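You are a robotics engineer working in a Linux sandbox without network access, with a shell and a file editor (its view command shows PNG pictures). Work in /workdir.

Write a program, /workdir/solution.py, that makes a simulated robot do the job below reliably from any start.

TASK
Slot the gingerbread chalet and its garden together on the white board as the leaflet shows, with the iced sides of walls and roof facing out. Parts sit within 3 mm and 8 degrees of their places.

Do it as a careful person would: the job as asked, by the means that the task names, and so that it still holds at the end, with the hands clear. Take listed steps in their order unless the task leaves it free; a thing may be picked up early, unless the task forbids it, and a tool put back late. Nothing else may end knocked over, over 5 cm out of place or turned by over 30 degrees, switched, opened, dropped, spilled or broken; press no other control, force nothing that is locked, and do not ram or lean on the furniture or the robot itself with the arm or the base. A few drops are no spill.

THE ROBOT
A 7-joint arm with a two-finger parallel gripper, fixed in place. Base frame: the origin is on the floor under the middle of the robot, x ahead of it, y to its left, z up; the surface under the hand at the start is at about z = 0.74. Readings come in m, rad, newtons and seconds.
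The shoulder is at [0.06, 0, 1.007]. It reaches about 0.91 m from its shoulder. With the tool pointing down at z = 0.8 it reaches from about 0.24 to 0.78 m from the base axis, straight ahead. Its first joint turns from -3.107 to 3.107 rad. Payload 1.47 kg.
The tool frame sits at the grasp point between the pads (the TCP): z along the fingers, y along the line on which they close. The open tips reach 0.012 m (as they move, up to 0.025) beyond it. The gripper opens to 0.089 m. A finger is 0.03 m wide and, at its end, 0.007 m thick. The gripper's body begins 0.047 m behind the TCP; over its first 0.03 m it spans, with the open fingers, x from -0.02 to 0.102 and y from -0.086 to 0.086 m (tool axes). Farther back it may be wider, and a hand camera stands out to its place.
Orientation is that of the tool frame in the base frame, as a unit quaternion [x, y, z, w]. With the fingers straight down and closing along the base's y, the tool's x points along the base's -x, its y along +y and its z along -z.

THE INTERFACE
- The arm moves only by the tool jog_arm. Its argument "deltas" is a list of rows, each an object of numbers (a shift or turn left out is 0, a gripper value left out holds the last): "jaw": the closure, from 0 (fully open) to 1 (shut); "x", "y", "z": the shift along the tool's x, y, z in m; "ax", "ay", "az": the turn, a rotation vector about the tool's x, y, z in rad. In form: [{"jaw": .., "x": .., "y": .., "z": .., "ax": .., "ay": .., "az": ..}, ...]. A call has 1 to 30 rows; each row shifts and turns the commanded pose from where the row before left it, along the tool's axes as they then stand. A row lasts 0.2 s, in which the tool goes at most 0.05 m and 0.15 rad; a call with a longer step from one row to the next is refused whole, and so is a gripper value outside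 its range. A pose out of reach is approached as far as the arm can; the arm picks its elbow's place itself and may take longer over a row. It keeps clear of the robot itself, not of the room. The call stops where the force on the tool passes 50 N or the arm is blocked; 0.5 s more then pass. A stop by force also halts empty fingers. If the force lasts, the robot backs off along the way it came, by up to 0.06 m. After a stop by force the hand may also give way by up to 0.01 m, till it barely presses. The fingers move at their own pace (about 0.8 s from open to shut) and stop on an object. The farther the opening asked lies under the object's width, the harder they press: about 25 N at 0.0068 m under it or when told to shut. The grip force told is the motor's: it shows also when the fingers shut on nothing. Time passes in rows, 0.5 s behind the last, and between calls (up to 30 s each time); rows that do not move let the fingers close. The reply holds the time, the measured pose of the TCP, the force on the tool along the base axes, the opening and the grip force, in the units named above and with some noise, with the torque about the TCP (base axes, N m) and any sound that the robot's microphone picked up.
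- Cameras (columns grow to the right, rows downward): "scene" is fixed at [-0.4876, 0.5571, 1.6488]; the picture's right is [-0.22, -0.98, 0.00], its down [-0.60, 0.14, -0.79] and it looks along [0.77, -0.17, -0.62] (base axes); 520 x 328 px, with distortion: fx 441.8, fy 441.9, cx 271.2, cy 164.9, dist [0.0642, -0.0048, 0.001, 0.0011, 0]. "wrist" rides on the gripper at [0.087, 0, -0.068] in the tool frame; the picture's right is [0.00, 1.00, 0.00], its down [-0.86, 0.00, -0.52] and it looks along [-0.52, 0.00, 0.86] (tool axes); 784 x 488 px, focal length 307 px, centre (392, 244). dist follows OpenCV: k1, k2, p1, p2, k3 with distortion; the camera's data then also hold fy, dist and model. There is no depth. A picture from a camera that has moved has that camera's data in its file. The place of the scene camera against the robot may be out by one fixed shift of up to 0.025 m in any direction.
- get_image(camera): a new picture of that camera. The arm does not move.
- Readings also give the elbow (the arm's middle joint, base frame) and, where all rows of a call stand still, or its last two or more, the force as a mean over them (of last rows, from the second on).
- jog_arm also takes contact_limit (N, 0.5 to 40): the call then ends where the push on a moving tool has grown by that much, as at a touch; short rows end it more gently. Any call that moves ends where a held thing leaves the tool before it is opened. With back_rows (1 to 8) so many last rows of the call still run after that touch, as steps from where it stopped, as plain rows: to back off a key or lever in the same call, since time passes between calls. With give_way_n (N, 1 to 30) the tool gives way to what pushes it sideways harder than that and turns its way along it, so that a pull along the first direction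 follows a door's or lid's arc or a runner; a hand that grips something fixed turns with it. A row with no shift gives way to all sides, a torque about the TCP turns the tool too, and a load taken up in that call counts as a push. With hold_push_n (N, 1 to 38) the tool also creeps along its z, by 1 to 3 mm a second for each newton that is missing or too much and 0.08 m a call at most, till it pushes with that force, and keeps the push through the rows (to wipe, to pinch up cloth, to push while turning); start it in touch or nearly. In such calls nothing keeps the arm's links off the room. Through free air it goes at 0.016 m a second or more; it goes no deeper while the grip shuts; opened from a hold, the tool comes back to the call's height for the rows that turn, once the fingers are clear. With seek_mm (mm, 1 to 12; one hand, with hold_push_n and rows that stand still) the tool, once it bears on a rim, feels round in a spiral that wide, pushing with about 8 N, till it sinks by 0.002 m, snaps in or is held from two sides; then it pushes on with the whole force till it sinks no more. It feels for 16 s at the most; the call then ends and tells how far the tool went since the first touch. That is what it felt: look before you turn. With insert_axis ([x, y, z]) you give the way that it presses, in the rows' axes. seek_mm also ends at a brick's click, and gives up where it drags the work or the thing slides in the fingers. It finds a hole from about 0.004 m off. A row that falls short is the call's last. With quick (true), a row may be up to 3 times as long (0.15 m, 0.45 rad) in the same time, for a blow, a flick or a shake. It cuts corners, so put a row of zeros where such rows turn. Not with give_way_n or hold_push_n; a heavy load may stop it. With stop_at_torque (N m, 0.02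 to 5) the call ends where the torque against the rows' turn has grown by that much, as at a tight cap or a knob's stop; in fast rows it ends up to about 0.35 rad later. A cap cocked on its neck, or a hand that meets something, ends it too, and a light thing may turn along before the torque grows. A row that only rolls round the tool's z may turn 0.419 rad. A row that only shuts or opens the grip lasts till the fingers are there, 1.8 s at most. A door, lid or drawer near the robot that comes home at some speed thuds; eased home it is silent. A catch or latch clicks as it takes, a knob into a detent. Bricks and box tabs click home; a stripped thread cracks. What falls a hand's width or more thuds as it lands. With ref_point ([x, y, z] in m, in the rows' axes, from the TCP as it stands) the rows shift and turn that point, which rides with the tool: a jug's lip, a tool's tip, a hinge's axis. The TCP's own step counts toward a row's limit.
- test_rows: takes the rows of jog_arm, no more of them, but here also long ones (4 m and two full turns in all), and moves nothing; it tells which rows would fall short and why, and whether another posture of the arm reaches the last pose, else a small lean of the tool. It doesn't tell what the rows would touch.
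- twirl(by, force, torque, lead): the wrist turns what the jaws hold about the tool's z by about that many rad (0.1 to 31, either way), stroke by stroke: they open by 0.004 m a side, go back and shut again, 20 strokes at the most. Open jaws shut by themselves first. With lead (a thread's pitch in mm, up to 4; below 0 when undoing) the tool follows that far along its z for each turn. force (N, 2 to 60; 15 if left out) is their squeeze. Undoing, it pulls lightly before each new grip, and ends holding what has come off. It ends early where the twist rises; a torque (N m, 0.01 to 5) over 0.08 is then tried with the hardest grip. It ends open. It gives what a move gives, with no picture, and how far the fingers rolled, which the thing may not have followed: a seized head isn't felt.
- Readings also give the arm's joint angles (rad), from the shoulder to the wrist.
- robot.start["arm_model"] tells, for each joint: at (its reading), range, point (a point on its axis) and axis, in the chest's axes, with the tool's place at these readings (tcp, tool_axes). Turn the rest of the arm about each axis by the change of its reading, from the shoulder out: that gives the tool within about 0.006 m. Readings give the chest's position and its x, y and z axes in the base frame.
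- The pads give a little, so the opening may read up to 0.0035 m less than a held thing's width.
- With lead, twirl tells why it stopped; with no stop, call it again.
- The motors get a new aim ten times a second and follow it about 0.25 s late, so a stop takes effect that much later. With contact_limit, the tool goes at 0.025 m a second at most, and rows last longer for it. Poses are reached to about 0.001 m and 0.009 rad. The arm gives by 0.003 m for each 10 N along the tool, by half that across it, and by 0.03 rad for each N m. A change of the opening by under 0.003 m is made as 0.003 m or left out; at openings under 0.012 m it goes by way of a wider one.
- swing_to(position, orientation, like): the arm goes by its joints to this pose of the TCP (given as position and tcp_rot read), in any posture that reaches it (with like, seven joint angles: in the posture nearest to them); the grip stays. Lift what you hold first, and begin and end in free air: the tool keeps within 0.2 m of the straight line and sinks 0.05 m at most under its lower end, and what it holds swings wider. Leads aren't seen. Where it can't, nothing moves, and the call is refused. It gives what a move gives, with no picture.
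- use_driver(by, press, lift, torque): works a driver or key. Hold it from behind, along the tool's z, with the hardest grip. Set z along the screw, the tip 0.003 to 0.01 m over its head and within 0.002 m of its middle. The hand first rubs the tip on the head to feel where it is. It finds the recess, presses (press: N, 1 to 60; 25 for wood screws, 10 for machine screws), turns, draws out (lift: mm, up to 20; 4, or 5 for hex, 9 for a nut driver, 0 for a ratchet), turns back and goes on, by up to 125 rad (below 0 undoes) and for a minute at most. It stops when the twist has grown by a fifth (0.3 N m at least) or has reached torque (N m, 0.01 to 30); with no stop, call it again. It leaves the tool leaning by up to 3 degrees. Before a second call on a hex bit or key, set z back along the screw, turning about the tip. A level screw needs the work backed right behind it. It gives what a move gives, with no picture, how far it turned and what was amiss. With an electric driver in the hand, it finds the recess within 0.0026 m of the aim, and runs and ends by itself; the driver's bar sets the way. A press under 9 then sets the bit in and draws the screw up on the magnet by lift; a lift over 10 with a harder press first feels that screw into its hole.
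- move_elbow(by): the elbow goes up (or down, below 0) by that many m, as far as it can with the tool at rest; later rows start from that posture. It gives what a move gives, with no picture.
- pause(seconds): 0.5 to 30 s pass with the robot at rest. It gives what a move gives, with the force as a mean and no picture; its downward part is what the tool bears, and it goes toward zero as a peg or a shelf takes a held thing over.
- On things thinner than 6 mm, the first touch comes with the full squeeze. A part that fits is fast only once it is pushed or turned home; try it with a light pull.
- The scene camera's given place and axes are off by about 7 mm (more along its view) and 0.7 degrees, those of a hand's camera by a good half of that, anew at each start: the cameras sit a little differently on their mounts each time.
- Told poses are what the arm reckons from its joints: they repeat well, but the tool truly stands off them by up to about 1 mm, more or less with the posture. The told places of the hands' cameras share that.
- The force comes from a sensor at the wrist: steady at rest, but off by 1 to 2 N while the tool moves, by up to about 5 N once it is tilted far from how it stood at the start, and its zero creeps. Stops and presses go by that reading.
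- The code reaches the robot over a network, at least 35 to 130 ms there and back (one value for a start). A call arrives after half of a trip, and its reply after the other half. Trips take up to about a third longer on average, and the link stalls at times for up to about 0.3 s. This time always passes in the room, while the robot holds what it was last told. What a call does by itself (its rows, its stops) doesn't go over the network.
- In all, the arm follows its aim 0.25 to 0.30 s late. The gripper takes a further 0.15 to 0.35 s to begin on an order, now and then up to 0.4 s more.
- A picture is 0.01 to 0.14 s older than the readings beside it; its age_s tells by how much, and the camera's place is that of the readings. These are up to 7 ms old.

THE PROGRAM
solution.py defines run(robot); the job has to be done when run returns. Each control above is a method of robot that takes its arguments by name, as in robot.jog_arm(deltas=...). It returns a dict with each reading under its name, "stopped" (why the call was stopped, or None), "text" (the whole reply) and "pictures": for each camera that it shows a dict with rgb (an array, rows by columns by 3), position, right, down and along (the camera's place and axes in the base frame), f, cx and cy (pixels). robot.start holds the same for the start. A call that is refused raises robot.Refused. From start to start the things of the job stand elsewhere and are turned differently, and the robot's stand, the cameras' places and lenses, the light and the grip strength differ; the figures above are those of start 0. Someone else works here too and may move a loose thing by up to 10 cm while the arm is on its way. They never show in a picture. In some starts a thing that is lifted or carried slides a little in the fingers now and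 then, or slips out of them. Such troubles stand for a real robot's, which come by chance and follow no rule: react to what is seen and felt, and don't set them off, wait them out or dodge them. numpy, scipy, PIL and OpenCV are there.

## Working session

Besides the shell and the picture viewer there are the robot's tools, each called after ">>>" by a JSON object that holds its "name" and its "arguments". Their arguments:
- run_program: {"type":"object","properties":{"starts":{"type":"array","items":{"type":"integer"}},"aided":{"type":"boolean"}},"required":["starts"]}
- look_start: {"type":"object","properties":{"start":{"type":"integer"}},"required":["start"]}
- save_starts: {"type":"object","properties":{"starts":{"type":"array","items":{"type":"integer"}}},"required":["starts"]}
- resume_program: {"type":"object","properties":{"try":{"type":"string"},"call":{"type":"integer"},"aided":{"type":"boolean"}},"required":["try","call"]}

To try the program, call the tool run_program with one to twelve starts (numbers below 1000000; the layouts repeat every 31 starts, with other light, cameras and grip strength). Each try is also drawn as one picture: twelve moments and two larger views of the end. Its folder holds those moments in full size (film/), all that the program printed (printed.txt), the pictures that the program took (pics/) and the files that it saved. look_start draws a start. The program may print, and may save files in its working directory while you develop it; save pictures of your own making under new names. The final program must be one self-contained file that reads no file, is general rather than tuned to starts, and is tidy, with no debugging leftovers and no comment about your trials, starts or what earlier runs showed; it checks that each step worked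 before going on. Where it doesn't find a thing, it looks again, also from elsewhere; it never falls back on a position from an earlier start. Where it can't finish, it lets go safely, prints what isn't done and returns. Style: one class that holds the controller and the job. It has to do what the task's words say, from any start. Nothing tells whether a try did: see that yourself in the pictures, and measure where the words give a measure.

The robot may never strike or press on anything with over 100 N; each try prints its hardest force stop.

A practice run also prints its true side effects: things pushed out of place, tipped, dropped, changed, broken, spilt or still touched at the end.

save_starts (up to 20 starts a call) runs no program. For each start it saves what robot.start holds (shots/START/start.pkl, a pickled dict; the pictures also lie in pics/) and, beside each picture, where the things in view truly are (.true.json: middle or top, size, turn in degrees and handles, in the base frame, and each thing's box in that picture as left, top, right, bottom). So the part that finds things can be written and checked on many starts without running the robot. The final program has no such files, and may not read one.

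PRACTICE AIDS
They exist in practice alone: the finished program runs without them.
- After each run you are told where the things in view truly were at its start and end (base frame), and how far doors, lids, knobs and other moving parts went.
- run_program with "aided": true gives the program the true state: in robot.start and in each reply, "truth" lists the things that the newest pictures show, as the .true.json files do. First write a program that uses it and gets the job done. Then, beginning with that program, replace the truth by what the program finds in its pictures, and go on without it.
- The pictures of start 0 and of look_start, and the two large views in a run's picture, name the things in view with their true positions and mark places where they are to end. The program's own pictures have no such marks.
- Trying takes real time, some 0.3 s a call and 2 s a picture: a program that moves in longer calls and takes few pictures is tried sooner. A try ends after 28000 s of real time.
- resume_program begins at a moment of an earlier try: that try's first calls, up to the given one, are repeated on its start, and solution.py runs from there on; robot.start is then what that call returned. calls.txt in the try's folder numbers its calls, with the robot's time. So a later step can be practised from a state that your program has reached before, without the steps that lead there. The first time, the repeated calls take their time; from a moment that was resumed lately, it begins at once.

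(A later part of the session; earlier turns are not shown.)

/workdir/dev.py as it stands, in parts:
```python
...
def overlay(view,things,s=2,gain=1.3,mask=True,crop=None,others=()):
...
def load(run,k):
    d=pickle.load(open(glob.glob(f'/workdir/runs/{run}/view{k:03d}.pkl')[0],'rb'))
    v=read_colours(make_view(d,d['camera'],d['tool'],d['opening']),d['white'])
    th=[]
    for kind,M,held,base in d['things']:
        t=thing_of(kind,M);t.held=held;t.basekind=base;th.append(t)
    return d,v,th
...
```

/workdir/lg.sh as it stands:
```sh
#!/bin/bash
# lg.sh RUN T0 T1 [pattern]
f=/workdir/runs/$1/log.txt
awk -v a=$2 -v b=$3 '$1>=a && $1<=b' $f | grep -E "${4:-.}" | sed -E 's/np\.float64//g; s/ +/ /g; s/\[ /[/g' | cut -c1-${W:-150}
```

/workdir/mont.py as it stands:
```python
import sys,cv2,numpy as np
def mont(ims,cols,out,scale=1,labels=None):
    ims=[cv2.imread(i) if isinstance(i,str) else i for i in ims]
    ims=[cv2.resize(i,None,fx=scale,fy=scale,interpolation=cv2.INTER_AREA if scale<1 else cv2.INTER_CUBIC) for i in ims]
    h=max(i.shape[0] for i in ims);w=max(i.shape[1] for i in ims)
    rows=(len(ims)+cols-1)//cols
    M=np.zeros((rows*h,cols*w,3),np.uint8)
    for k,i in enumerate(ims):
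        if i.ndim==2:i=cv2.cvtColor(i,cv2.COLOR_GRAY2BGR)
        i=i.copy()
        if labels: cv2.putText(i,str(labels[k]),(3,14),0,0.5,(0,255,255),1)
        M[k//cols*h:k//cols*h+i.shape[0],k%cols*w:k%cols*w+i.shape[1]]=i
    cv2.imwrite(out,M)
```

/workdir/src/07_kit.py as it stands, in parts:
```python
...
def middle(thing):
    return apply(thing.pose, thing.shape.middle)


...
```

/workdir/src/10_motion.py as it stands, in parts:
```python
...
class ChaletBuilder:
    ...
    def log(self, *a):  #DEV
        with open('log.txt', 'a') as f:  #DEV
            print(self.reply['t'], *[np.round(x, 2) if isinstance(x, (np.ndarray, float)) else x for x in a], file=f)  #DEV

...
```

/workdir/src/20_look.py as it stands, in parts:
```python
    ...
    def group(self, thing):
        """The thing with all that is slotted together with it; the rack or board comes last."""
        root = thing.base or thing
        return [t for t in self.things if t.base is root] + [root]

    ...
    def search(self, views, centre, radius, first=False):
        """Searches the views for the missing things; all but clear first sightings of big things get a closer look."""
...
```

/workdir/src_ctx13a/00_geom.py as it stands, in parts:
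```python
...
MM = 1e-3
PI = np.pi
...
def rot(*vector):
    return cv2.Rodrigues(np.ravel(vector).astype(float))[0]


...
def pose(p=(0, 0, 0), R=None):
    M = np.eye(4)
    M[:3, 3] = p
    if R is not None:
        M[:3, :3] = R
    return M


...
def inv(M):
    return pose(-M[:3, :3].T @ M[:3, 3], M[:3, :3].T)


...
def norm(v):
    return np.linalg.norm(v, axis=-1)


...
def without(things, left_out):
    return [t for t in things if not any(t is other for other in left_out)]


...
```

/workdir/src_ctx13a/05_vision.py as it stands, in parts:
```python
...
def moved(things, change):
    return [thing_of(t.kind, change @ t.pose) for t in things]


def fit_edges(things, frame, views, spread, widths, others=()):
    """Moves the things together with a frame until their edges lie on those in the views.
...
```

View /workdir/runs/048_start335/film.png

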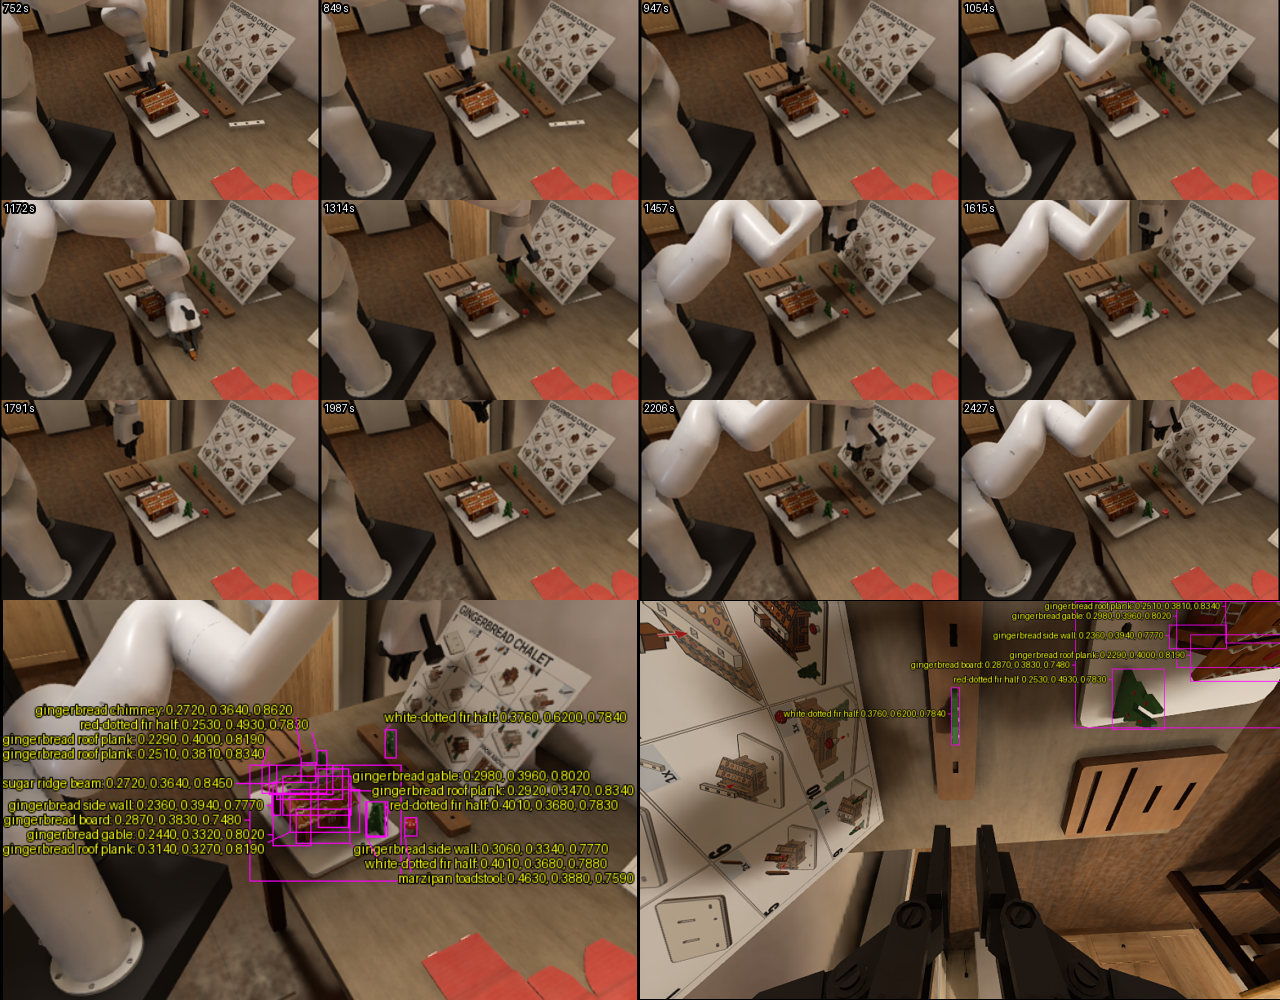

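```bash
cd /workdir && W=190 ./lg.sh 048_start335 1280 3000 'TROUBLE|track fir_rack|view|pick' | grep -B1 -A1 'track fir_rack' | grep -v '^--' | head -90; sed -n 1,330p src/05_vision.py
```

```text
1294.7 view 45
1294.7 track fir_rack [-0.48 0.87 1.63 11.94 0.33 -0.33] 525 0.83 0.94 True
1294.7 pick err [0. 0.6 1.6] tilt 0 yaw -49.0
1298.2 view 46
1298.2 track fir_rack [0.57 0.41 -0.02 3.65 0.59 -0.85] 452 0.78 0.87 True
1298.2 pick err [0.6 0.4 1.6] tilt 0 yaw -49.0
1344.0 view 51
1344.0 track fir_rack [-0.33 -0.77 -1.1 -4.23 -1.45 -5.92] 332 0.84 0.88 True
1344.0 pick err [0.7 0.9 0.4] tilt 0 yaw -49.0
1347.4 view 52
1347.4 track fir_rack [-0.02 -0.11 0.38 -3.48 -0.42 0.6 ] 306 0.91 0.93 True
1347.4 pick err [0.6 0.9 0.7] tilt 0 yaw -49.0
1408.0 view 57
1408.0 track fir_rack [0.31 0.93 -0.06 8.51 -0.87 7.39] 277 0.94 0.91 True
1408.0 pick err [0.6 0.5 1. ] tilt 0 yaw -49.0
1411.8 view 58
1411.8 track fir_rack [-0.21 0.21 0.41 4.7 -0.38 -0.38] 235 0.85 0.81 False
1411.8 track fir_rack [-0.22 0.22 0.41 4.69 -0.4 -0.38] 235 0.85 0.81 False
1411.8 TROUBLE the white_fir is not where it was
1463.0 view 63
1463.0 track fir_rack [-0.48 -0.13 0.05 -0.03 -2.38 -1.71] 431 0.61 0.9 True
1463.0 pick err [0.1 0.1 1.6] tilt 0 yaw -49.0
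1466.7 view 64
1466.7 track fir_rack [0.44 -0.04 -0.53 -1.17 -1.29 -0.96] 404 0.65 0.87 True
1466.7 pick err [-0.2 0.4 1. ] tilt 0 yaw -49.0
1554.4 view 69
1554.4 track fir_rack [-0.29 -0.01 -0.08 3.37 -0.27 2.74] 286 0.4 0.83 True
1554.4 pick err [-0. 0.1 1.4] tilt 0 yaw -49.0
1558.0 view 70
1558.0 track fir_rack [0.22 0.21 0.14 1.81 0.39 -0.88] 237 0.44 0.75 False
1558.0 track fir_rack [0.23 0.21 0.14 1.87 0.39 -0.83] 237 0.44 0.75 False
1558.0 TROUBLE the white_fir is not where it was
1903.8 view 129
1903.8 track fir_rack [-0.49 -0.33 0.07 2.06 -0.65 0.68] 286 0.46 0.85 True
1903.8 pick err [-0.1 0.4 1.3] tilt 0 yaw -49.0
1907.5 view 130
1907.5 track fir_rack [0. 0.43 -0.12 1.82 -0.03 -1.64] 234 0.5 0.79 False
1907.5 track fir_rack [0. 0.43 -0.12 1.83 -0.03 -1.66] 234 0.5 0.79 False
1907.5 TROUBLE the white_fir is not where it was
2229.9 view 189
2229.9 track fir_rack [-0.43 -0.15 -0.09 2.97 -0.74 -0.1 ] 285 0.4 0.84 True
2229.9 pick err [-0. 0.2 1.4] tilt 0 yaw -49.0
2233.7 view 190
2233.7 track fir_rack [0.35 0.21 -0.01 0.93 -0.2 -0.92] 233 0.46 0.76 False
2233.7 track fir_rack [0.36 0.21 -0.01 0.94 -0.19 -0.94] 233 0.46 0.76 False
2233.7 TROUBLE the white_fir is not where it was
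2281.3 view 195
2281.3 track fir_rack [-0.77 -0.06 -0.22 2.09 -0.71 -0.09] 285 0.44 0.85 True
2281.3 pick err [0.1 0.1 1.8] tilt 0 yaw -49.0
2285.0 view 196
2285.0 track fir_rack [0.53 0.25 -0.28 1.34 0.06 -1.66] 234 0.48 0.77 False
2285.0 track fir_rack [0.54 0.25 -0.29 1.34 0.06 -1.67] 234 0.48 0.77 False
2285.0 TROUBLE the white_fir is not where it was
2333.6 view 201
2333.6 track fir_rack [0.23 0.1 0.17 2.24 -0.89 -0.81] 318 0.28 0.76 False
2333.6 track fir_rack [-9.83 0.05 -0.03 1.64 -1. -0.36] 317 0.45 0.74 False
2333.6 TROUBLE the white_fir is not where it was
2422.8 view 212
2422.8 track fir_rack [-0.47 0.18 -0.13 2.38 -0.63 -0.52] 285 0.31 0.81 False
2422.8 track fir_rack [-0.47 0.18 -0.11 2.39 -0.69 -0.54] 285 0.31 0.81 False


def make_view(picture, camera, hand=None, opening=FULL):
    """A picture with its camera's pose; what the fingers hide is marked as unseen."""
    rgb, f, centre = picture["rgb"], picture["f"], np.array([picture["cx"], picture["cy"]])
    if picture.get("dist") is not None:
        lens = np.array([[f, 0, centre[0]], [0, picture.get("fy", f), centre[1]], [0, 0, 1]])
        rgb = cv2.undistort(rgb, lens, np.array(picture["dist"], float))
    view = Record(rgb=rgb, camera=camera, f=f, centre=centre, looks=None,
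                  smooth=cv2.GaussianBlur(rgb.astype(np.float32), (0, 0), 0.6))
    hidden = np.zeros(rgb.shape[:2], np.uint8)
    for box in hand_boxes(opening)[:8] if hand is not None else ():
        corners = project(view, apply(hand, list(itertools.product(*box.T))))[0]
        cv2.fillConvexPoly(hidden, cv2.convexHull(np.round(corners).astype(np.int32)), 1)
    hidden[[0, -1]] = hidden[:, [0, -1]] = 1
    view.seen = cv2.dilate(hidden, np.ones((5, 5), np.uint8)) == 0
    return view


def project(view, points):
    q = apply(inv(view.camera), points)
    depth = np.maximum(q[..., 2], 1e-3)
    return view.f * q[..., :2] / depth[..., None] + view.centre, depth


def pixels(image, uv, *channel):
    """The nearest pixels; places off the picture give its rim."""
    column, row = (np.clip(uv[..., k] + 0.5, 0, image.shape[1 - k] - 1).astype(np.int32) for k in (0, 1))
    return image[(row, column, *channel)]


def unhidden(eye, points, things):
    """Which of the points have a free line to the eye."""
    free, rays = np.ones(len(points), bool), unit(points - eye)
    for thing in things:
        back = inv(thing.pose)
        near = free & (norm(np.cross(rays, apply(thing.pose, thing.shape.middle) - eye)) < thing.shape.radius + MM)
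        for solid in thing.shape.solids if near.any() else ():
            free[near] &= ~blocked(solid, apply(back, eye), apply(back, points[near]))
    return free


def in_sight(view, points, things):
    """Which of the points the view shows, with these things in the way."""
    return pixels(view.seen, project(view, points)[0]) & unhidden(view.camera[:3, 3], points, things)


def visible_edges(view, things, others=()):
    """Samples of the edges that the view shows: point, direction, and the outward normal if on an outline."""
    eye = view.camera[:3, 3]
    e = np.vstack([t.shape.edges @ t.pose[:3, :3].T + np.outer([1, 0, 0, 0], t.pose[:3, 3]) for t in things])
    sight = unit(eye - e[:, 0])
    front = (sight[:, None] * e[:, 2:]).sum(2) > 0
    outline, normal, corner = front[:, 0] != front[:, 1], np.cross(sight, e[:, 1]), e[:, 2] + e[:, 3]
    keep = (outline | (front.all(1) & ((e[:, 2] * e[:, 3]).sum(1) < 0.6))) & (norm(normal) > 0.25)
    keep[keep] = in_sight(view, (e[:, 0] + 0.1 * MM * corner)[keep], list(things) + list(others))
    outward = unit(normal) * (np.sign((normal * corner).sum(1)) * outline)[:, None]
    return e[keep, 0], e[keep, 1], outward[keep]


def edge_matches(view, points, directions, width):
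    """The strongest colour steps across each edge, within a width in metres or a few pixels."""
    uv, depth = project(view, points)
    along = unit(project(view, points + 0.1 * MM * directions)[0] - uv)
    across = along[:, ::-1] * [-1, 1]
    reach = float(np.clip(width * view.f / np.median(depth), 2.0, 30.0))
    steps = np.arange(-np.ceil(reach) - 1, np.ceil(reach) + 1.1, 0.5)
    line = uv[:, None] + steps[:, None] * across[:, None]
    profile = sum(cv2.remap(view.smooth, (line + s * along[:, None]).astype(np.float32), None, cv2.INTER_CUBIC)
                  for s in (-1.0, 0.0, 1.0)) / 3
    change = profile[:, 2:] - profile[:, :-2]
    grey = change.mean(2)
    slope = np.sqrt(grey ** 2 + 2 * ((change - grey[..., None]) ** 2).sum(2))
    a, b, c = slope[:, :-2], slope[:, 1:-1], slope[:, 2:]
    strength = b / (profile[:, 2:-2].mean(2) + 40) * (b > a) * (b >= c) * pixels(view.seen, line[:, 2:-2])
    offset = steps[2:-2] + 0.25 * (a - c) / np.minimum(a - 2 * b + c, -1e-6)
    best = np.argsort(-strength, 1)[:, :4]
    strength, offset = np.take_along_axis(strength, best, 1), np.take_along_axis(offset, best, 1)
    return Record(across=across, reach=reach, weight=np.clip((strength - 0.025) / 0.1, 0, 1),
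                  found=(uv * across).sum(1)[:, None] + np.clip(offset, -99, 99))


def moved(things, change):
    return [thing_of(t.kind, change @ t.pose) for t in things]


def fit_edges(things, frame, views, spread, widths, others=()):
    """Moves the things together with a frame until their edges lie on those in the views.

    The spread says how far each of the frame's six coordinates is expected to be off.  Outlines may look
    a little swollen or shrunk, which must not be taken for nearness."""
    now, swell, stiffness = frame, 0.0, np.diag(np.r_[spread, 0.3 * MM] ** -2.0)
    information, hits = stiffness, []
    for width in widths:
        sets = []
        for view in views:
            points, directions, outward = visible_edges(view, moved(things, now @ inv(frame)), others)
            if len(points) >= 8:
                sorts = np.c_[norm(outward) > 0, np.abs(directions @ now[:3, 1]) > 0.7]
                match = edge_matches(view, points + swell * outward, directions, width)
                sets.append((view, apply(inv(now), points), outward @ now[:3, :3], sorts, match))
        for narrowing in (0.6, 0.5, 0.4, 0.3, 0.25, 0.25):
            information, pull, hits = stiffness.copy(), -stiffness @ np.r_[untwist(inv(frame) @ now), swell], []
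            for view, local, side, sorts, match in sets:
                uv, depth = project(view, apply(now, local + swell * side))
                miss = match.found - (uv * match.across).sum(1)[:, None]
                sigma = max(narrowing * match.reach, 0.55)
                weight = match.weight * np.exp(-0.5 * (miss / sigma) ** 2)
                hits.append(np.c_[weight.max(1) > 0.1, sorts])
                weight /= (weight.sum(1, keepdims=True) + 0.25) * sigma ** 2 * 4
                slope = np.c_[view.f * match.across, -((uv - view.centre) * match.across).sum(1)] / depth[:, None]
                slope = slope @ view.camera[:3, :3].T @ now[:3, :3]
                slope = np.c_[slope, np.cross(local, slope), (slope * side).sum(1)]
                information += slope.T @ (slope * weight.sum(1)[:, None])
                pull += slope.T @ (weight * miss).sum(1)
            step = np.linalg.solve(information, pull)
            now, swell = now @ twist(step[:6]), swell + step[6]
    hit, outline, crosswise = np.vstack(hits + [np.zeros((0, 3), bool)]).T
    return Record(frame=now, change=now @ inv(frame), covariance=np.linalg.inv(information)[:6, :6],
                  swell=swell,  #DEV
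                  count=int(outline.sum()), support=hit[outline].sum() / (outline.sum() + 3),
                  crosswise=hit[crosswise].sum() / (crosswise.sum() + 1))


def hand_eye(sightings, board):
    """The camera's error on its mount and the board's pose, from (told camera, fit of the board) pairs."""
    wobble = np.diag(np.square([0.5 * MM] * 3 + [0.002] * 3))
    weights = [np.linalg.cholesky(np.linalg.inv(fit.covariance + wobble)).T for _, fit in sightings]

    def misfit(x):
        rows = [w @ untwist(inv(told @ twist(x[:6]) @ fit.seen) @ board @ twist(x[6:]))
                for w, (told, fit) in zip(weights, sightings)]
        return np.r_[np.concatenate(rows), x[:3] / 0.01, x[3:6] / 0.02, x[9:11] / 0.001]

    x = least_squares(misfit, np.zeros(12), loss="soft_l1", f_scale=2.0, x_scale=MM).x
    return twist(x[:6]), board @ twist(x[6:]), np.abs(misfit(x)[:-8]).reshape(-1, 6).max(1)


def chroma(rgb):
    tone = np.log(rgb + 5.0)
    return tone[..., :2] - tone[..., 1:]


def white_of(view):
    """The tint of the brightest things in a view that holds the board."""
    blue = view.smooth[..., 2]
    return np.median(chroma(view.smooth[blue >= np.percentile(blue, 92)]), 0)


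def read_colours(view, white):
    """Notes how much each pixel looks like each of the materials."""
    def ramp(x, low, high):
        return np.clip((x - low) / (high - low), 0, 1)

    rgb = cv2.GaussianBlur(view.smooth, (0, 0), 0.7)
    a, b = np.moveaxis(chroma(rgb) - white, 2, 0)
    view.looks = np.dstack([ramp(a + b, 0.8, 1.1) * ramp(b, 0.22, 0.42),
                            ramp(a + b, 0.3, 0.14) * ramp(rgb.mean(2), 45, 80),
                            ramp(b - a, 0.45, 0.85),
                            ramp(a - b, 0.35, 0.65) * ramp(rgb[..., 0], 35, 65),
                            ramp(a + b, 0.42, 0.55) * ramp(a + b, 1.05, 0.85)]).astype(np.float32)
    view.looks[~view.seen] = -1
    return view


def discounting(view, things):
    """The view with no say on a colour wherever one of the things accounts for that colour."""
    looks = view.looks.copy()
    for thing in things:
        uv, depth = project(view, apply(thing.pose, thing.shape.edges[:, 0]))
        if depth.min() > 0.02:
            covered = cv2.fillConvexPoly(np.zeros(looks.shape[:2], np.uint8), cv2.convexHull(uv.astype(np.int32)), 1)
            covered = cv2.dilate(covered, np.ones((4, 4), np.uint8)) > 0
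            for colour in set(thing.shape.face_colours):
                looks[covered, colour] = -1
    return Record(**dict(vars(view), looks=looks))


def spread_out(rows, count):
    """So many of the rows, taken evenly from all of them."""
    return rows[(np.arange(min(count, len(rows))) * 0.6180339887 % 1 * len(rows)).astype(int)]


def probes(things, count, margin):
    """Points that should show a material's colour, and points just off the edges that should not."""
    inner, outer = [], []
    for t in things:
        R, f, e = t.pose[:3, :3].T, t.shape.faces, t.shape.edges[t.shape.outer]
        inner.append(np.c_[apply(t.pose, f[:, 0]), f[:, 1] @ R, f[:, 1] @ R, t.shape.face_colours])
        halo = e[:, 0] + margin * unit(e[:, 2] + e[:, 3])
        outer.append(np.c_[apply(t.pose, halo), e[:, 2] @ R, e[:, 3] @ R, t.shape.edge_colours[t.shape.outer]])
    inner, outer = np.vstack(inner), np.vstack(outer)
    return spread_out(inner[inner[:, 5] > -0.5], count), spread_out(outer, count)


def colour_score(samples, frames, views, hiding=None):
    """How well the colours in the views agree with the probes, for each of many frames."""
    totals = np.zeros((2, 2, len(frames)))
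    for view in views:
        relative = (inv(view.camera) @ frames).astype(np.float32)
        eyes = -np.einsum("kij,ki->kj", relative[:, :3, :3], relative[:, :3, 3])
        for total, rows, is_halo in zip(totals, samples, (False, True)):
            q = relative[:, :3, :3] @ rows[:, :3].T.astype(np.float32) + relative[:, :3, 3:]
            uv = np.moveaxis(view.f * q[:, :2] / np.maximum(q[:, 2:], 1e-3), 1, 2) + view.centre
            front = [eyes @ n.T > (rows[:, :3] * n).sum(1) for n in (rows[:, 3:6], rows[:, 6:9])]
            colours = rows[:, 9].astype(int)
            value = pixels(view.looks, uv, colours)
            used = (front[0] != front[1] if is_halo else front[0]) & (value >= 0)
            if hiding is not None:
                used[0] &= in_sight(view, apply(frames[0], rows[:, :3] + 0.2 * MM * rows[:, 3:6]), hiding[is_halo])
            weight = used * np.array([1, 0.5, 1, 1, 0.2])[colours]
            total += (weight * value).sum(1), weight.sum(1)
    (shown, inner), (spilt, outer) = totals
    doubt = 0.08 * len(samples[0])
    return shown / (inner + doubt) - (spilt + 0.25 * doubt) / (outer + 0.5 * doubt)


def colour_scores(samples, frames, views, hiding=None):
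    batches = (frames[k:k + 3000] for k in range(0, len(frames), 3000))
    return np.concatenate([colour_score(samples, batch, views, hiding) for batch in batches])


def level_frames(places, yaws):
    frames = np.tile(np.eye(4), (len(places), len(yaws), 1, 1))
    frames[..., :3, :3] = Rotation.from_rotvec(np.outer(yaws, UP)).as_matrix()
    frames[..., :3, 3] = places[:, None]
    return frames.reshape(-1, 4, 4)


def grid_around(centre, radius, step):
    span = np.arange(-radius, radius + step / 2, step)
    return centre + np.stack(np.meshgrid(span, span, [0.0]), -1)[:, :, 0]


def seeds(thing, views, centre, radius, step):
    """Places over which the views show a patch of the thing's colours that is not much wider than the thing."""
    places = grid_around(centre, radius, step)
    points = apply(thing.pose, thing.shape.points)
    lift = UP * (points[:, 2].max() - min(np.ptp(points[:, 2]) / 2, 8 * MM))
    wide = int((np.sort(np.ptp(points, axis=0))[1] * 1.4 + 12 * MM) / step) | 1
    colours = [RED] if RED in thing.shape.face_colours else list(set(thing.shape.face_colours))
    votes, count = 0.0, 0.5
    for view in views:
        value = pixels(view.looks, project(view, places + lift)[0])[..., colours]
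        patch = cv2.morphologyEx(np.maximum(value, 0), cv2.MORPH_TOPHAT, np.ones((wide, wide), np.uint8))
        votes = votes + cv2.blur(np.atleast_3d(patch).max(2), (3, 3))
        count = count + (value >= 0).all(2)
    share = (votes / count * (norm((places - SHOULDER)[..., :2]) < 0.91) * (norm(places - centre) < radius)).ravel()
    return places.reshape(-1, 3)[np.argsort(-share)[:min(2000, int((share > 0.2).sum()))]]


def colour_search(things, views, centre, radius, step, turns, keep):
    """Likely level frames for things that are given in such a frame, the best first."""
    anchor = apply(things[0].pose, things[0].shape.middle)
    if len(things) > 1 and radius < 0.2:
        anchor, places = things[-1].pose[:3, 3], grid_around(centre, radius, step).reshape(-1, 3)
        places = places[norm(places - centre) < radius]
    else:
        places = seeds(things[0], views, centre, radius, step)
    if not len(places):
        return []
    centring = pose(anchor * [-1, -1, 0])
    samples = probes(moved(things, centring), 70, 1.3 * step)
    turn_step = min(1.3 * step / norm(samples[1][:, :2]).max(), PI / 8)
    frames = level_frames(places, np.arange(0, 2 * PI / turns, turn_step))
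    score = colour_scores(samples, frames, views)
    nudges = level_frames(grid_around(np.zeros(3), step, step / 2).reshape(-1, 3), np.linspace(-1, 1, 5) * turn_step)
    samples, found = probes(moved(things, centring), 200, step), []
    while len(found) < keep and score.max() > 0.12:
        best = frames[score.argmax()]
        near = best @ nudges
        found.append(near[colour_score(samples, near, views).argmax()] @ centring)
        angle = np.arctan2(frames[:, 1, 0], frames[:, 0, 0]) - np.arctan2(best[1, 0], best[0, 0])
        score[(norm(frames[:, :2, 3] - best[:2, 3]) < max(3 * step, 0.35 * things[0].shape.radius))
              & (np.abs(wrap(angle * turns)) < turns * 0.5)] = 0
    return found


def merit(things, views, others, fit):
    """Edges and colours taken together: about 0.5 or more for a thing that is really there."""
    if things[-1].kind == "board":
        things, others = things[-1:], list(things[:-1]) + list(others)
    hiding = [list(things) + list(others), list(others)]
    margin = 3.5 * np.median([project(v, things[0].pose[:3, 3])[1] / v.f for v in views])
    return fit.support * colour_score(probes(things, 250, max(margin, 3 * MM)), np.eye(4)[None], views, hiding)[0]


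def colour_share(thing, views, others):
    """How much of what the views show of a thing has the colours that it should have."""
    points, normals = np.moveaxis(thing.shape.faces, 1, 0)
    points, normals = apply(thing.pose, points + 0.2 * MM * normals), normals @ thing.pose[:3, :3].T
    looks = []
    for view in views:
        shown = ((unit(view.camera[:3, 3] - points) * normals).sum(1) > 0.2) & in_sight(view, points, [thing] + others)
        looks += list(pixels(view.looks, project(view, points[shown])[0], thing.shape.face_colours[shown]))
    return sum(looks) / max(len(looks), 1)


def thing_of(kind, M, base=None, seat=None):
    """A thing at a pose; base is the rack or board that it is slotted into, at its seat."""
    return Record(kind=kind, shape=SHAPES[kind], pose=M, base=base, seat=seat, face_down=False)


def resting(kind, R=np.eye(3)):
    """The part turned like that, with its middle over the origin and its lowest point at height zero."""
    shift = -R @ SHAPES[kind].middle
    shift[2] = -(SHAPES[kind].points @ R[2]).min()
    return thing_of(kind, pose(shift, R))


def detect(layout, views, centre, radius, others, keep, loose_height=1.5 * MM):
    """Where the things of the layout, which keep together, may stand: (merit, frame), the best first."""
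    step = np.clip(layout[0].shape.radius / 9, 4 * MM, 12 * MM)
    turns = 2 if layout[0].kind in ("plank", "beam", "board") and len(layout) == 1 else 1
    if layout[0].kind in ("chimney", "toadstool") and layout[0].pose[2, 2] > 0.99:
        turns = 4 if layout[0].kind == "chimney" else 16
    views, found = [discounting(view, others) for view in views], []
    for frame in colour_search(layout, views, centre, radius, step, turns, keep):
        things = moved(layout, frame)
        fit = fit_edges(things, frame, views, [step, step, loose_height, 0.004, 0.004, 0.1],
                        [step, step / 2, 1.5 * MM], others)
        found.append((merit(moved(things, fit.change), views, others, fit), fit.frame))
    return sorted(found, key=lambda entry: -entry[0])
```

```bash
cd /workdir && cat > t76.py <<'E'
exec(open('/workdir/dev.py').read())
ims=[]
for k in (69,70,201,58):
    d,v,th=load('048_start335',k)
    g=[t for t in th if t.kind=='fir_rack' or t.basekind=='fir_rack']
    ims.append(overlay(v,[],1,1.3,mask=False));ims.append(overlay(v,g,1,1.3,mask=False))
mont(ims,2,'/workdir/v/a.png',1)
E
python3 t76.py; sed -n 195,279p src/00_geom.py
```

```text
                  radius=norm(np.ptp(points, axis=0)) / 2)


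def rounded(width, depth, radius):
    arc = np.linspace(0, PI / 2, 5)
    return [(sx * (width / 2 - radius) + radius * np.cos(a + k * PI / 2),
             sy * (depth / 2 - radius) + radius * np.sin(a + k * PI / 2))
            for k, (sx, sy) in enumerate(((1, 1), (-1, 1), (-1, -1), (1, -1))) for a in arc]


GINGER, WHITE, GREEN, RED, WOOD = range(5)
PITCH = np.radians(28.0)
PEGS = [np.array([53.0, 59.7]), np.array([24.7, 74.8])]
HOUSE_Y, WALL_X, GABLE_Y, RIDGE_Z = 25.0, 46.0, 42.0, 83.0


def roof_peg(foot):
    down, out = np.array([np.cos(PITCH), -np.sin(PITCH)]), np.array([np.sin(PITCH), np.cos(PITCH)])
    return [tuple(foot + u * down + v * out) for u, v in ((6, 0), (6, 8), (5, 9), (-5, 9), (-6, 8), (-6, 0))]


FIR_SIDE = [(25, 0), (25, 4), (15, 23), (19.5, 23), (10.7, 43), (14.5, 43), (8.2, 64)]
STEM = [(0, -9), (3, -9), (4.1, -7.9), (4.1, -4), (4.1, 0), (7.5, 0), (7.3, 5), (6.6, 10), (5.9, 16.3)]
CAP = [(5.9, 16.3)] + [(12.8 * np.cos(a) ** 0.8, 16.3 + 13.3 * np.sin(a)) for a in np.linspace(0, 1.57, 9)]
SHAPES = dict(
    board=shape([prism(mirrored([(118, -100), (126.5, -96.5), (130, -88), (130, 88), (126.5, 96.5), (118, 100)]),
                       -16, 0, WHITE,
                       holes=[rect(s * WALL_X, HOUSE_Y, 8.5, 50.5) for s in (-1, 1)]
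                       + [rect(s * 97, -62, 16.5, 6.5) for s in (-1, 1)] + [octagon(36, -72, 8.5)])], step=3.5),
    wall=shape([prism(mirrored([(24, -9), (25, -8), (25, 0), (56, 0), (56, 52), (48, 52), (46.4, 49.5), (46.4, 26),
                                (37.6, 26), (37.6, 49.5), (36, 52)]), -4, 4, GINGER, upright=True)]),
    gable=shape([prism(mirrored([(40, 0), (41.6, 2.5), (41.6, 26), (50.4, 26), (50.4, 2.5), (52, 0), (60, 0), (60, 56)]
                                + roof_peg(PEGS[0]) + roof_peg(PEGS[1])
                                + [(9.3, RIDGE_Z), (4, RIDGE_Z), (4, 91), (3, 92)]), -4, 4, GINGER, upright=True)]),
    plank=shape([prism(rect(0, 0, 130, 30.7), 0, 8, GINGER, holes=[rect(s * GABLE_Y, 0, 9.3, 12.5) for s in (-1, 1)])]),
    beam=shape([prism(rect(0, 0, 130, 18), 0, 13, WHITE,
                      holes=[rect(s * GABLE_Y, 0, 9.3, 8.5) for s in (-1, 1)] + [rect(0, 0, 8.5, 8.5)])]),
    red_fir=shape([prism(mirrored([(7, -9), (8, -8), (8, 0)] + FIR_SIDE + [(5, 64), (3.4, 61.5), (3.4, 32)]),
                         -3, 3, GREEN, upright=True)], step=1.5),
    white_fir=shape([prism([(3.4, 32), (3.4, 2.5), (5, 0)] + mirrored(FIR_SIDE) + [(-5, 0), (-3.4, 2.5), (-3.4, 32)],
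                           -3, 3, GREEN, upright=True)], step=1.5),
    chimney=shape([prism(rect(0, 0, 17.7, 17.7), 0, 24.7, GINGER), prism(rect(0, 0, 20.5, 20.5), 24.7, 28.1, WHITE),
                   prism(rect(0, 0, 7.7, 7.7), -9, 0, GINGER)], step=1.2),
    toadstool=shape([prism(octagon(0, 0, 6.6), -8, 0, WHITE), prism(octagon(0, 0, 11), 0.5, 17, WHITE),
                     prism(octagon(0, 0, 22), 16.8, 21, RED), prism(octagon(0, 0, 15), 21, 26, RED)],
                    turned=[(STEM, WHITE), (CAP, RED)]),
    wall_rack=shape([prism(rounded(140, 180, 6), -22, 0, WOOD,
                           holes=[rect(0, y, w, 8.5) for y, w in ((-67.5, 50.5), (-22.5, 50.5), (22.5, 120.5),
                                                                  (67.5, 120.5))])], step=3.5),
    fir_rack=shape([prism(rounded(400, 50, 6), -22, 0, WOOD,
                          holes=[rect(x, 0, w, 6.5) for x, w in ((-145, 16.5), (-75, 50.5), (-5, 16.5), (65, 50.5))]
                          + [rect(125, 0, 8.5, 8.5), octagon(170, 0, 8.5)])], step=3.5))
RACKS = dict(wall_rack=[("wall", 0, -67.5, 0), ("wall", 0, -22.5, 0), ("gable", 0, 22.5, -10), ("gable", 0, 67.5, -10)],
             fir_rack=[("red_fir", -145, 0, 0), ("white_fir", -75, 0, -10), ("red_fir", -5, 0, 0),
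                       ("white_fir", 65, 0, -10)])


def tip_length(opening):
    """How far the fingertips reach beyond the TCP."""
    return np.interp(opening, [0, 0.008, 0.018, 0.031, 0.045, 0.06, 0.075, FULL],
                     [0.0248, 0.0254, 0.0256, 0.0252, 0.0238, 0.0214, 0.0177, 0.0127])


def hand_boxes(opening):
    """Low and high corners of the boxes that hold the fingers, the gripper and its camera, in tool axes."""
    gap, tip = opening / 2 / MM, tip_length(opening) / MM
    finger = [(15.5, gap, gap + 7.5, tip - 20, tip), (16, gap, gap + 13, tip - 39, tip - 20),
              (16, gap, gap + 22, tip - 50, tip - 39), (18, gap, gap + 34, -47, tip - 50)]
    boxes = [[(-w, min(s * a, s * b), top), (w, max(s * a, s * b), end)]
             for w, a, b, top, end in finger for s in (-1, 1)]
    wide = max(50, gap + 42)
    return np.array(boxes + [[(-22, -wide, -77), (102, wide, -47)], [(-45, -62, -250), (115, 62, -77)]]) * MM


def hand_corners(M, opening):
    return apply(M, [corner for box in hand_boxes(opening) for corner in itertools.product(*box.T)])


def clearance(M, opening, points):
    """The least distance from the hand to the points; all but the fingertips count as a little bigger."""
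    q = apply(inv(M), points)
    q = q[(np.abs(q[:, 1]) < 0.11) & (np.abs(q[:, 0] - 0.035) < 0.11) & (q[:, 2] < 0.036)]
    gaps = [norm(np.maximum(np.maximum(low - p, p - high), 0)).min(initial=0.01)
            for low, high in hand_boxes(opening) for p in [q[q[:, 2] < high[2] + 0.01]]]
    return min(gaps - np.array([0, 0, 0, 0, 1, 1, 2, 2, 5, 5]) * MM)
```

View /workdir/v/a.png

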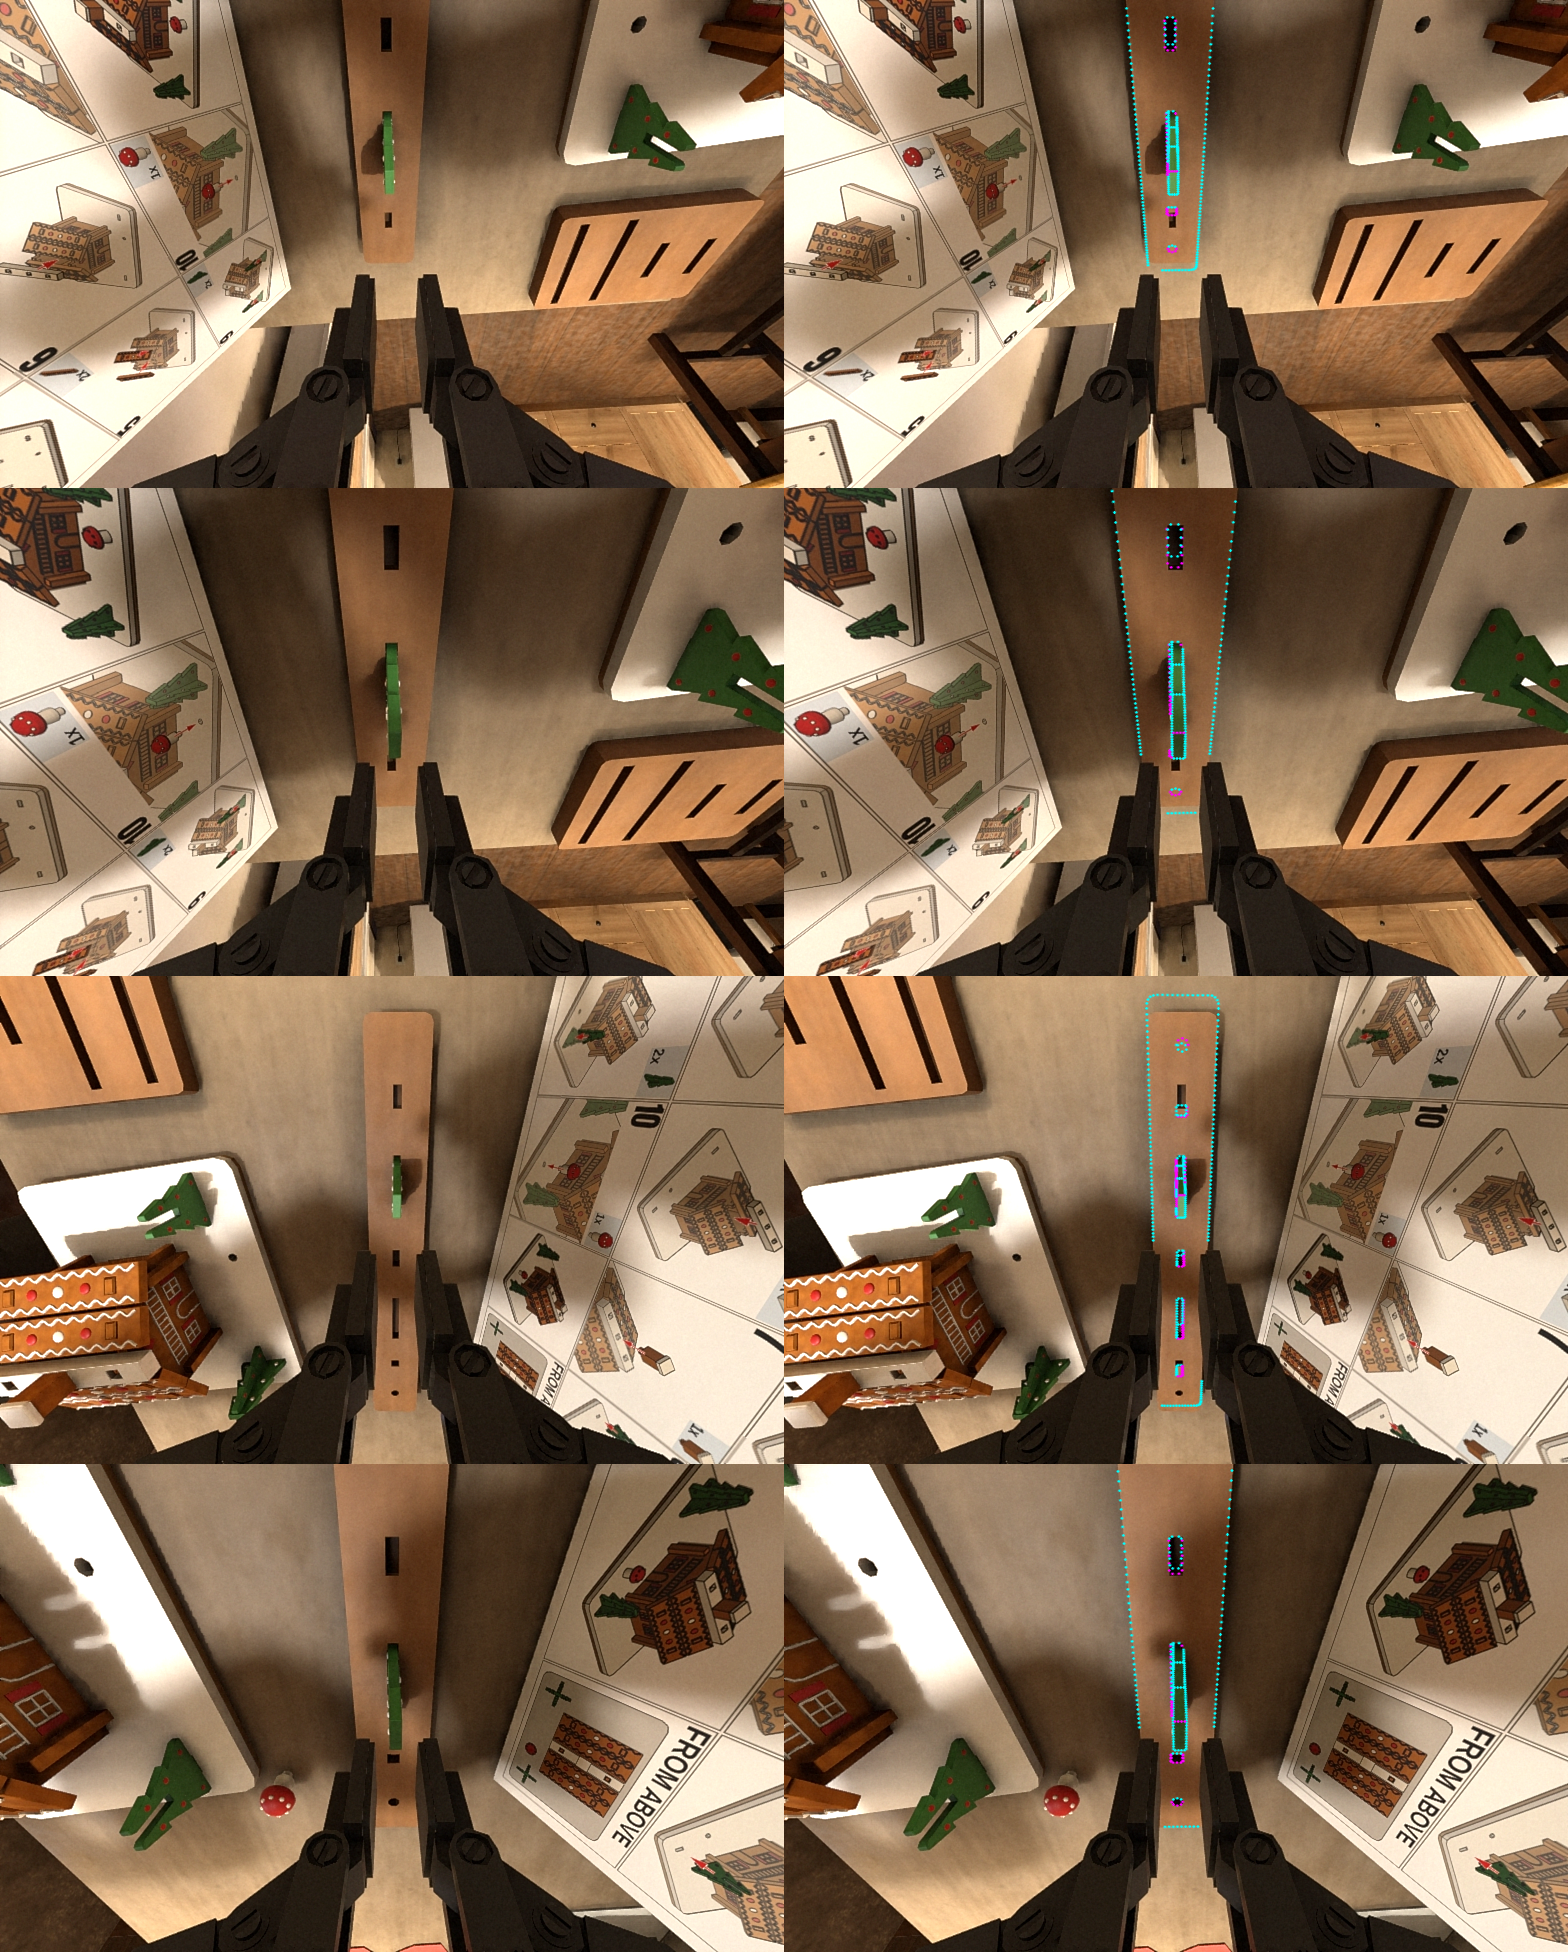

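```bash
cd /workdir; cat t63.py | head -40; python3 - <<'E'
import glob,re,numpy as np
for kind in ('fir_rack','wall_rack'):
    R=[]
    for f in sorted(glob.glob('/workdir/runs/0[34]*/log.txt')):
        for l in open(f):
            m=re.search(r'track '+kind+r' \[.*\] (\d+) (?:(\S+) )?(\S+) (True|False)',l)
            if m: R.append((float(m.group(3)),m.group(2),m.group(4),f.split('/')[-2],l.split()[0]))
    R.sort(key=lambda r:r[0]);print(kind,len(R),np.percentile([r[0] for r in R],[1,3,5,10,50]))
    print([r for r in R if '048' not in r[3]][:25])
E
du -sh runs; df -h . | tail -1
```

```text
exec(open('/workdir/dev.py').read())
import re
from collections import defaultdict
S=defaultdict(list)
def yawed(t): return pose(middle(t),rot(0,0,np.arctan2(t.pose[1,0],t.pose[0,0])))
for run in sys.argv[2:]:
    run=run.split('/')[-1];k=0
    for l in open(f'runs/{run}/log.txt'):
        w=l.split()
        if len(w)<3: continue
        if w[1]=='view': k=int(w[2])
        if w[1]=='track' and w[-1]=='True' and w[2] in ('plank','beam','wall_rack','fir_rack'):
            d,v,th=load(run,k);kind=w[2]
            root=min((t for t in th if t.kind==kind and not t.basekind),key=lambda t:norm(level(middle(t)-d['tool'][:3,3]-.03*d['tool'][:3,2])))
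            group=[t for t in th if t.basekind==kind]+[root];others=without(th,group)
            for s in (0,10,-20,42):
                ch=root.pose@pose([s*MM,0,0])@inv(root.pose);g=moved(group,ch);frame=yawed(g[-1]);reach=5*MM
                f=fit_edges(g,frame,[v],[reach/2,reach/2,.7*MM,.003,.003,6*reach],[reach,reach/2,2*MM,MM],others)
                off=norm(middle(moved(g,f.change)[-1])-middle(root))
                if s==0 or off>3*MM: S[kind,s!=0].append((f.support,f.crosswise,run,k,s))
pickle.dump(dict(S),open(sys.argv[1],'wb'))
fir_rack 407 [0.76 0.81 0.87 0.9  0.95]
[(0.86, None, 'True', '031_start170', '1301.0'), (0.86, None, 'True', '038_start211', '1769.7'), (0.87, None, 'True', '031_start162', '1647.9'), (0.87, None, 'True', '034_start11', '106.8'), (0.87, None, 'True', '038_start211', '1830.1'), (0.87, None, 'True', '039_start211', '1159.1'), (0.88, None, 'True', '039_start211', '1386.3'), (0.89, None, 'True', '031_start156', '907.1'), (0.89, None, 'True', '034_start11', '108.8'), (0.89, None, 'True', '035_start10', '529.8'), (0.89, None, 'True', '035_start2', '583.8'), (0.89, None, 'True', '038_start211', '1534.5'), (0.89, None, 'True', '039_start217', '962.7'), (0.9, None, 'True', '031_start170', '1297.3'), (0.9, None, 'True', '033_start10', '412.3'), (0.9, None, 'True', '033_start11', '114.3'), (0.9, None, 'True', '033_start11', '116.3'), (0.9, None, 'True', '033_start2', '229.0'), (0.9, None, 'True', '034_start2', '227.9'), (0.9, None, 'True', '034_start2', '229.8'), (0.9, None, 'True', '035_start11', '107.2'), (0.9, None, 'True', '038_start170', '1045.4'), (0.91, None, 'True', '031_start170', '895.4'), (0.91, None, 'True', '033_start2', '230.8'), (0.91, None, 'True', '034_start11', '263.2')]
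wall_rack 432 [0.7131 0.7493 0.76   0.791  0.91  ]
[(0.68, None, 'True', '031_start156', '677.4'), (0.69, None, 'True', '039_start211', '1022.8'), (0.7, None, 'True', '038_start211', '1039.0'), (0.71, None, 'True', '038_start211', '1064.0'), (0.71, None, 'True', '038_start211', '1422.7'), (0.72, None, 'True', '031_start162', '1474.1'), (0.72, None, 'True', '031_start169', '1342.9'), (0.72, None, 'True', '031_start169', '1377.2'), (0.73, None, 'True', '031_start161', '688.6'), (0.73, None, 'True', '031_start167', '837.5'), (0.74, None, 'True', '038_start201', '1007.5'), (0.74, None, 'True', '039_start211', '438.7'), (0.74, None, 'True', '039_start211', '1062.2'), (0.75, None, 'True', '030_start127', '1711.7'), (0.75, None, 'True', '030_start128', '983.9'), (0.75, None, 'True', '031_start156', '1233.2'), (0.75, None, 'True', '031_start162', '1161.6'), (0.75, None, 'True', '031_start169', '1414.9'), (0.75, None, 'True', '038_start170', '626.6'), (0.75, None, 'True', '038_start170', '658.5'), (0.76, None, 'True', '030_start133', '925.0'), (0.76, None, 'True', '031_start168', '706.7'), (0.76, None, 'True', '038_start211', '383.1'), (0.76, None, 'True', '038_start211', '1401.0'), (0.76, None, 'True', '039_start211', '439.9')]
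20G	runs
/dev/vda        252G   21G   61G  26% /
```

```bash
cd /workdir && cat > t77.py <<'E'
exec(open('/workdir/dev.py').read())
from collections import defaultdict
S=defaultdict(list);rng=np.random.default_rng(0)
def yawed(t): return pose(middle(t),rot(0,0,np.arctan2(t.pose[1,0],t.pose[0,0])))
for run in sys.argv[2:]:
    run=run.split('/')[-1];k=0;done=set()
    for l in open(f'runs/{run}/log.txt'):
        w=l.split()
        if len(w)<3: continue
        if w[1]=='view': k=int(w[2])
        if w[1]=='track' and (w[-1]=='True' or '048' in run) and w[2] in ('wall_rack','fir_rack') and k not in done and not('048' in run and k>58):
            done.add(k)
            try:d,v,th=load(run,k)
            except Exception: continue
            kind=w[2];root=[t for t in th if t.kind==kind][0]
            group=[t for t in th if t.basekind==kind]+[root];others=without(th,group)
            a=rng.uniform(0,2*PI);r=rng.uniform(12,100)
            for name,s in (('true',(0,0)),('along',(rng.choice([-1,1])*rng.uniform(8,25),0)),('along',(rng.choice([-1,1])*rng.uniform(25,100),0)),('any',(r*np.cos(a),r*np.sin(a)))):
                ch=root.pose@pose([s[0]*MM,s[1]*MM,0])@inv(root.pose);g=moved(group,ch);frame=yawed(g[-1]);reach=5*MM
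                f=fit_edges(g,frame,[v],[reach/2,reach/2,.7*MM,.003,.003,6*reach],[reach,reach/2,2*MM,MM],others)
                off=norm(middle(moved(g,f.change)[-1])-middle(root))
                if name=='true' or off>3*MM: S[kind,name].append((f.support,f.crosswise,run,k,s,len(group)))
pickle.dump(dict(S),open(sys.argv[1],'wb'))
E
R=$(for d in runs/0[34]*; do ls $d/view001.pkl 2>/dev/null; done | xargs -n1 dirname); echo $R | wc -w; A=$(echo "$R" | awk 'NR%2'); B=$(echo "$R" | awk 'NR%2==0')
(OMP_NUM_THREADS=1 timeout 560 python3 t77.py s1.pkl $A &  OMP_NUM_THREADS=1 timeout 560 python3 t77.py s2.pkl $B; wait)
python3 - <<'E'
import pickle,numpy as np
a,b=(pickle.load(open(f'/workdir/s{i}.pkl','rb')) for i in (1,2))
np.set_printoptions(precision=2,suppress=True)
for k in sorted(a):
    R=a[k]+b[k];x=np.array([r[:2] for r in R]);q=[0,1,5,50,95,99,100]
    print(k,len(R),'sup',np.percentile(x[:,0],q),'cross',np.percentile(x[:,1],q),'sum',np.percentile(x.sum(1),q))
E
```

```text
53
('fir_rack', 'along') 749 sup [0.29 0.36 0.42 0.63 0.81 0.88 0.93] cross [0.   0.05 0.09 0.19 0.34 0.42 0.6 ] sum [0.3  0.48 0.56 0.83 1.08 1.28 1.52]
('fir_rack', 'any') 376 sup [0.   0.   0.02 0.18 0.57 0.71 0.84] cross [0.   0.   0.   0.06 0.24 0.29 0.4 ] sum [0.   0.   0.05 0.25 0.8  0.97 1.11]
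('fir_rack', 'true') 376 sup [0.81 0.86 0.9  0.95 0.98 0.98 0.99] cross [0.44 0.51 0.61 0.79 0.92 0.96 0.98] sum [1.33 1.41 1.53 1.74 1.88 1.93 1.96]
('wall_rack', 'along') 858 sup [0.11 0.16 0.21 0.41 0.59 0.66 0.75] cross [0.   0.02 0.05 0.13 0.28 0.41 0.76] sum [0.16 0.2  0.3  0.54 0.78 1.03 1.51]
('wall_rack', 'any') 430 sup [0.02 0.03 0.07 0.19 0.41 0.56 0.66] cross [0.   0.01 0.03 0.11 0.5  0.64 0.8 ] sum [0.04 0.08 0.11 0.31 0.86 1.09 1.28]
('wall_rack', 'true') 430 sup [0.66 0.72 0.76 0.91 0.96 0.97 0.98] cross [0.68 0.72 0.75 0.91 0.97 0.99 0.99] sum [1.39 1.45 1.56 1.81 1.91 1.94 1.97]
```

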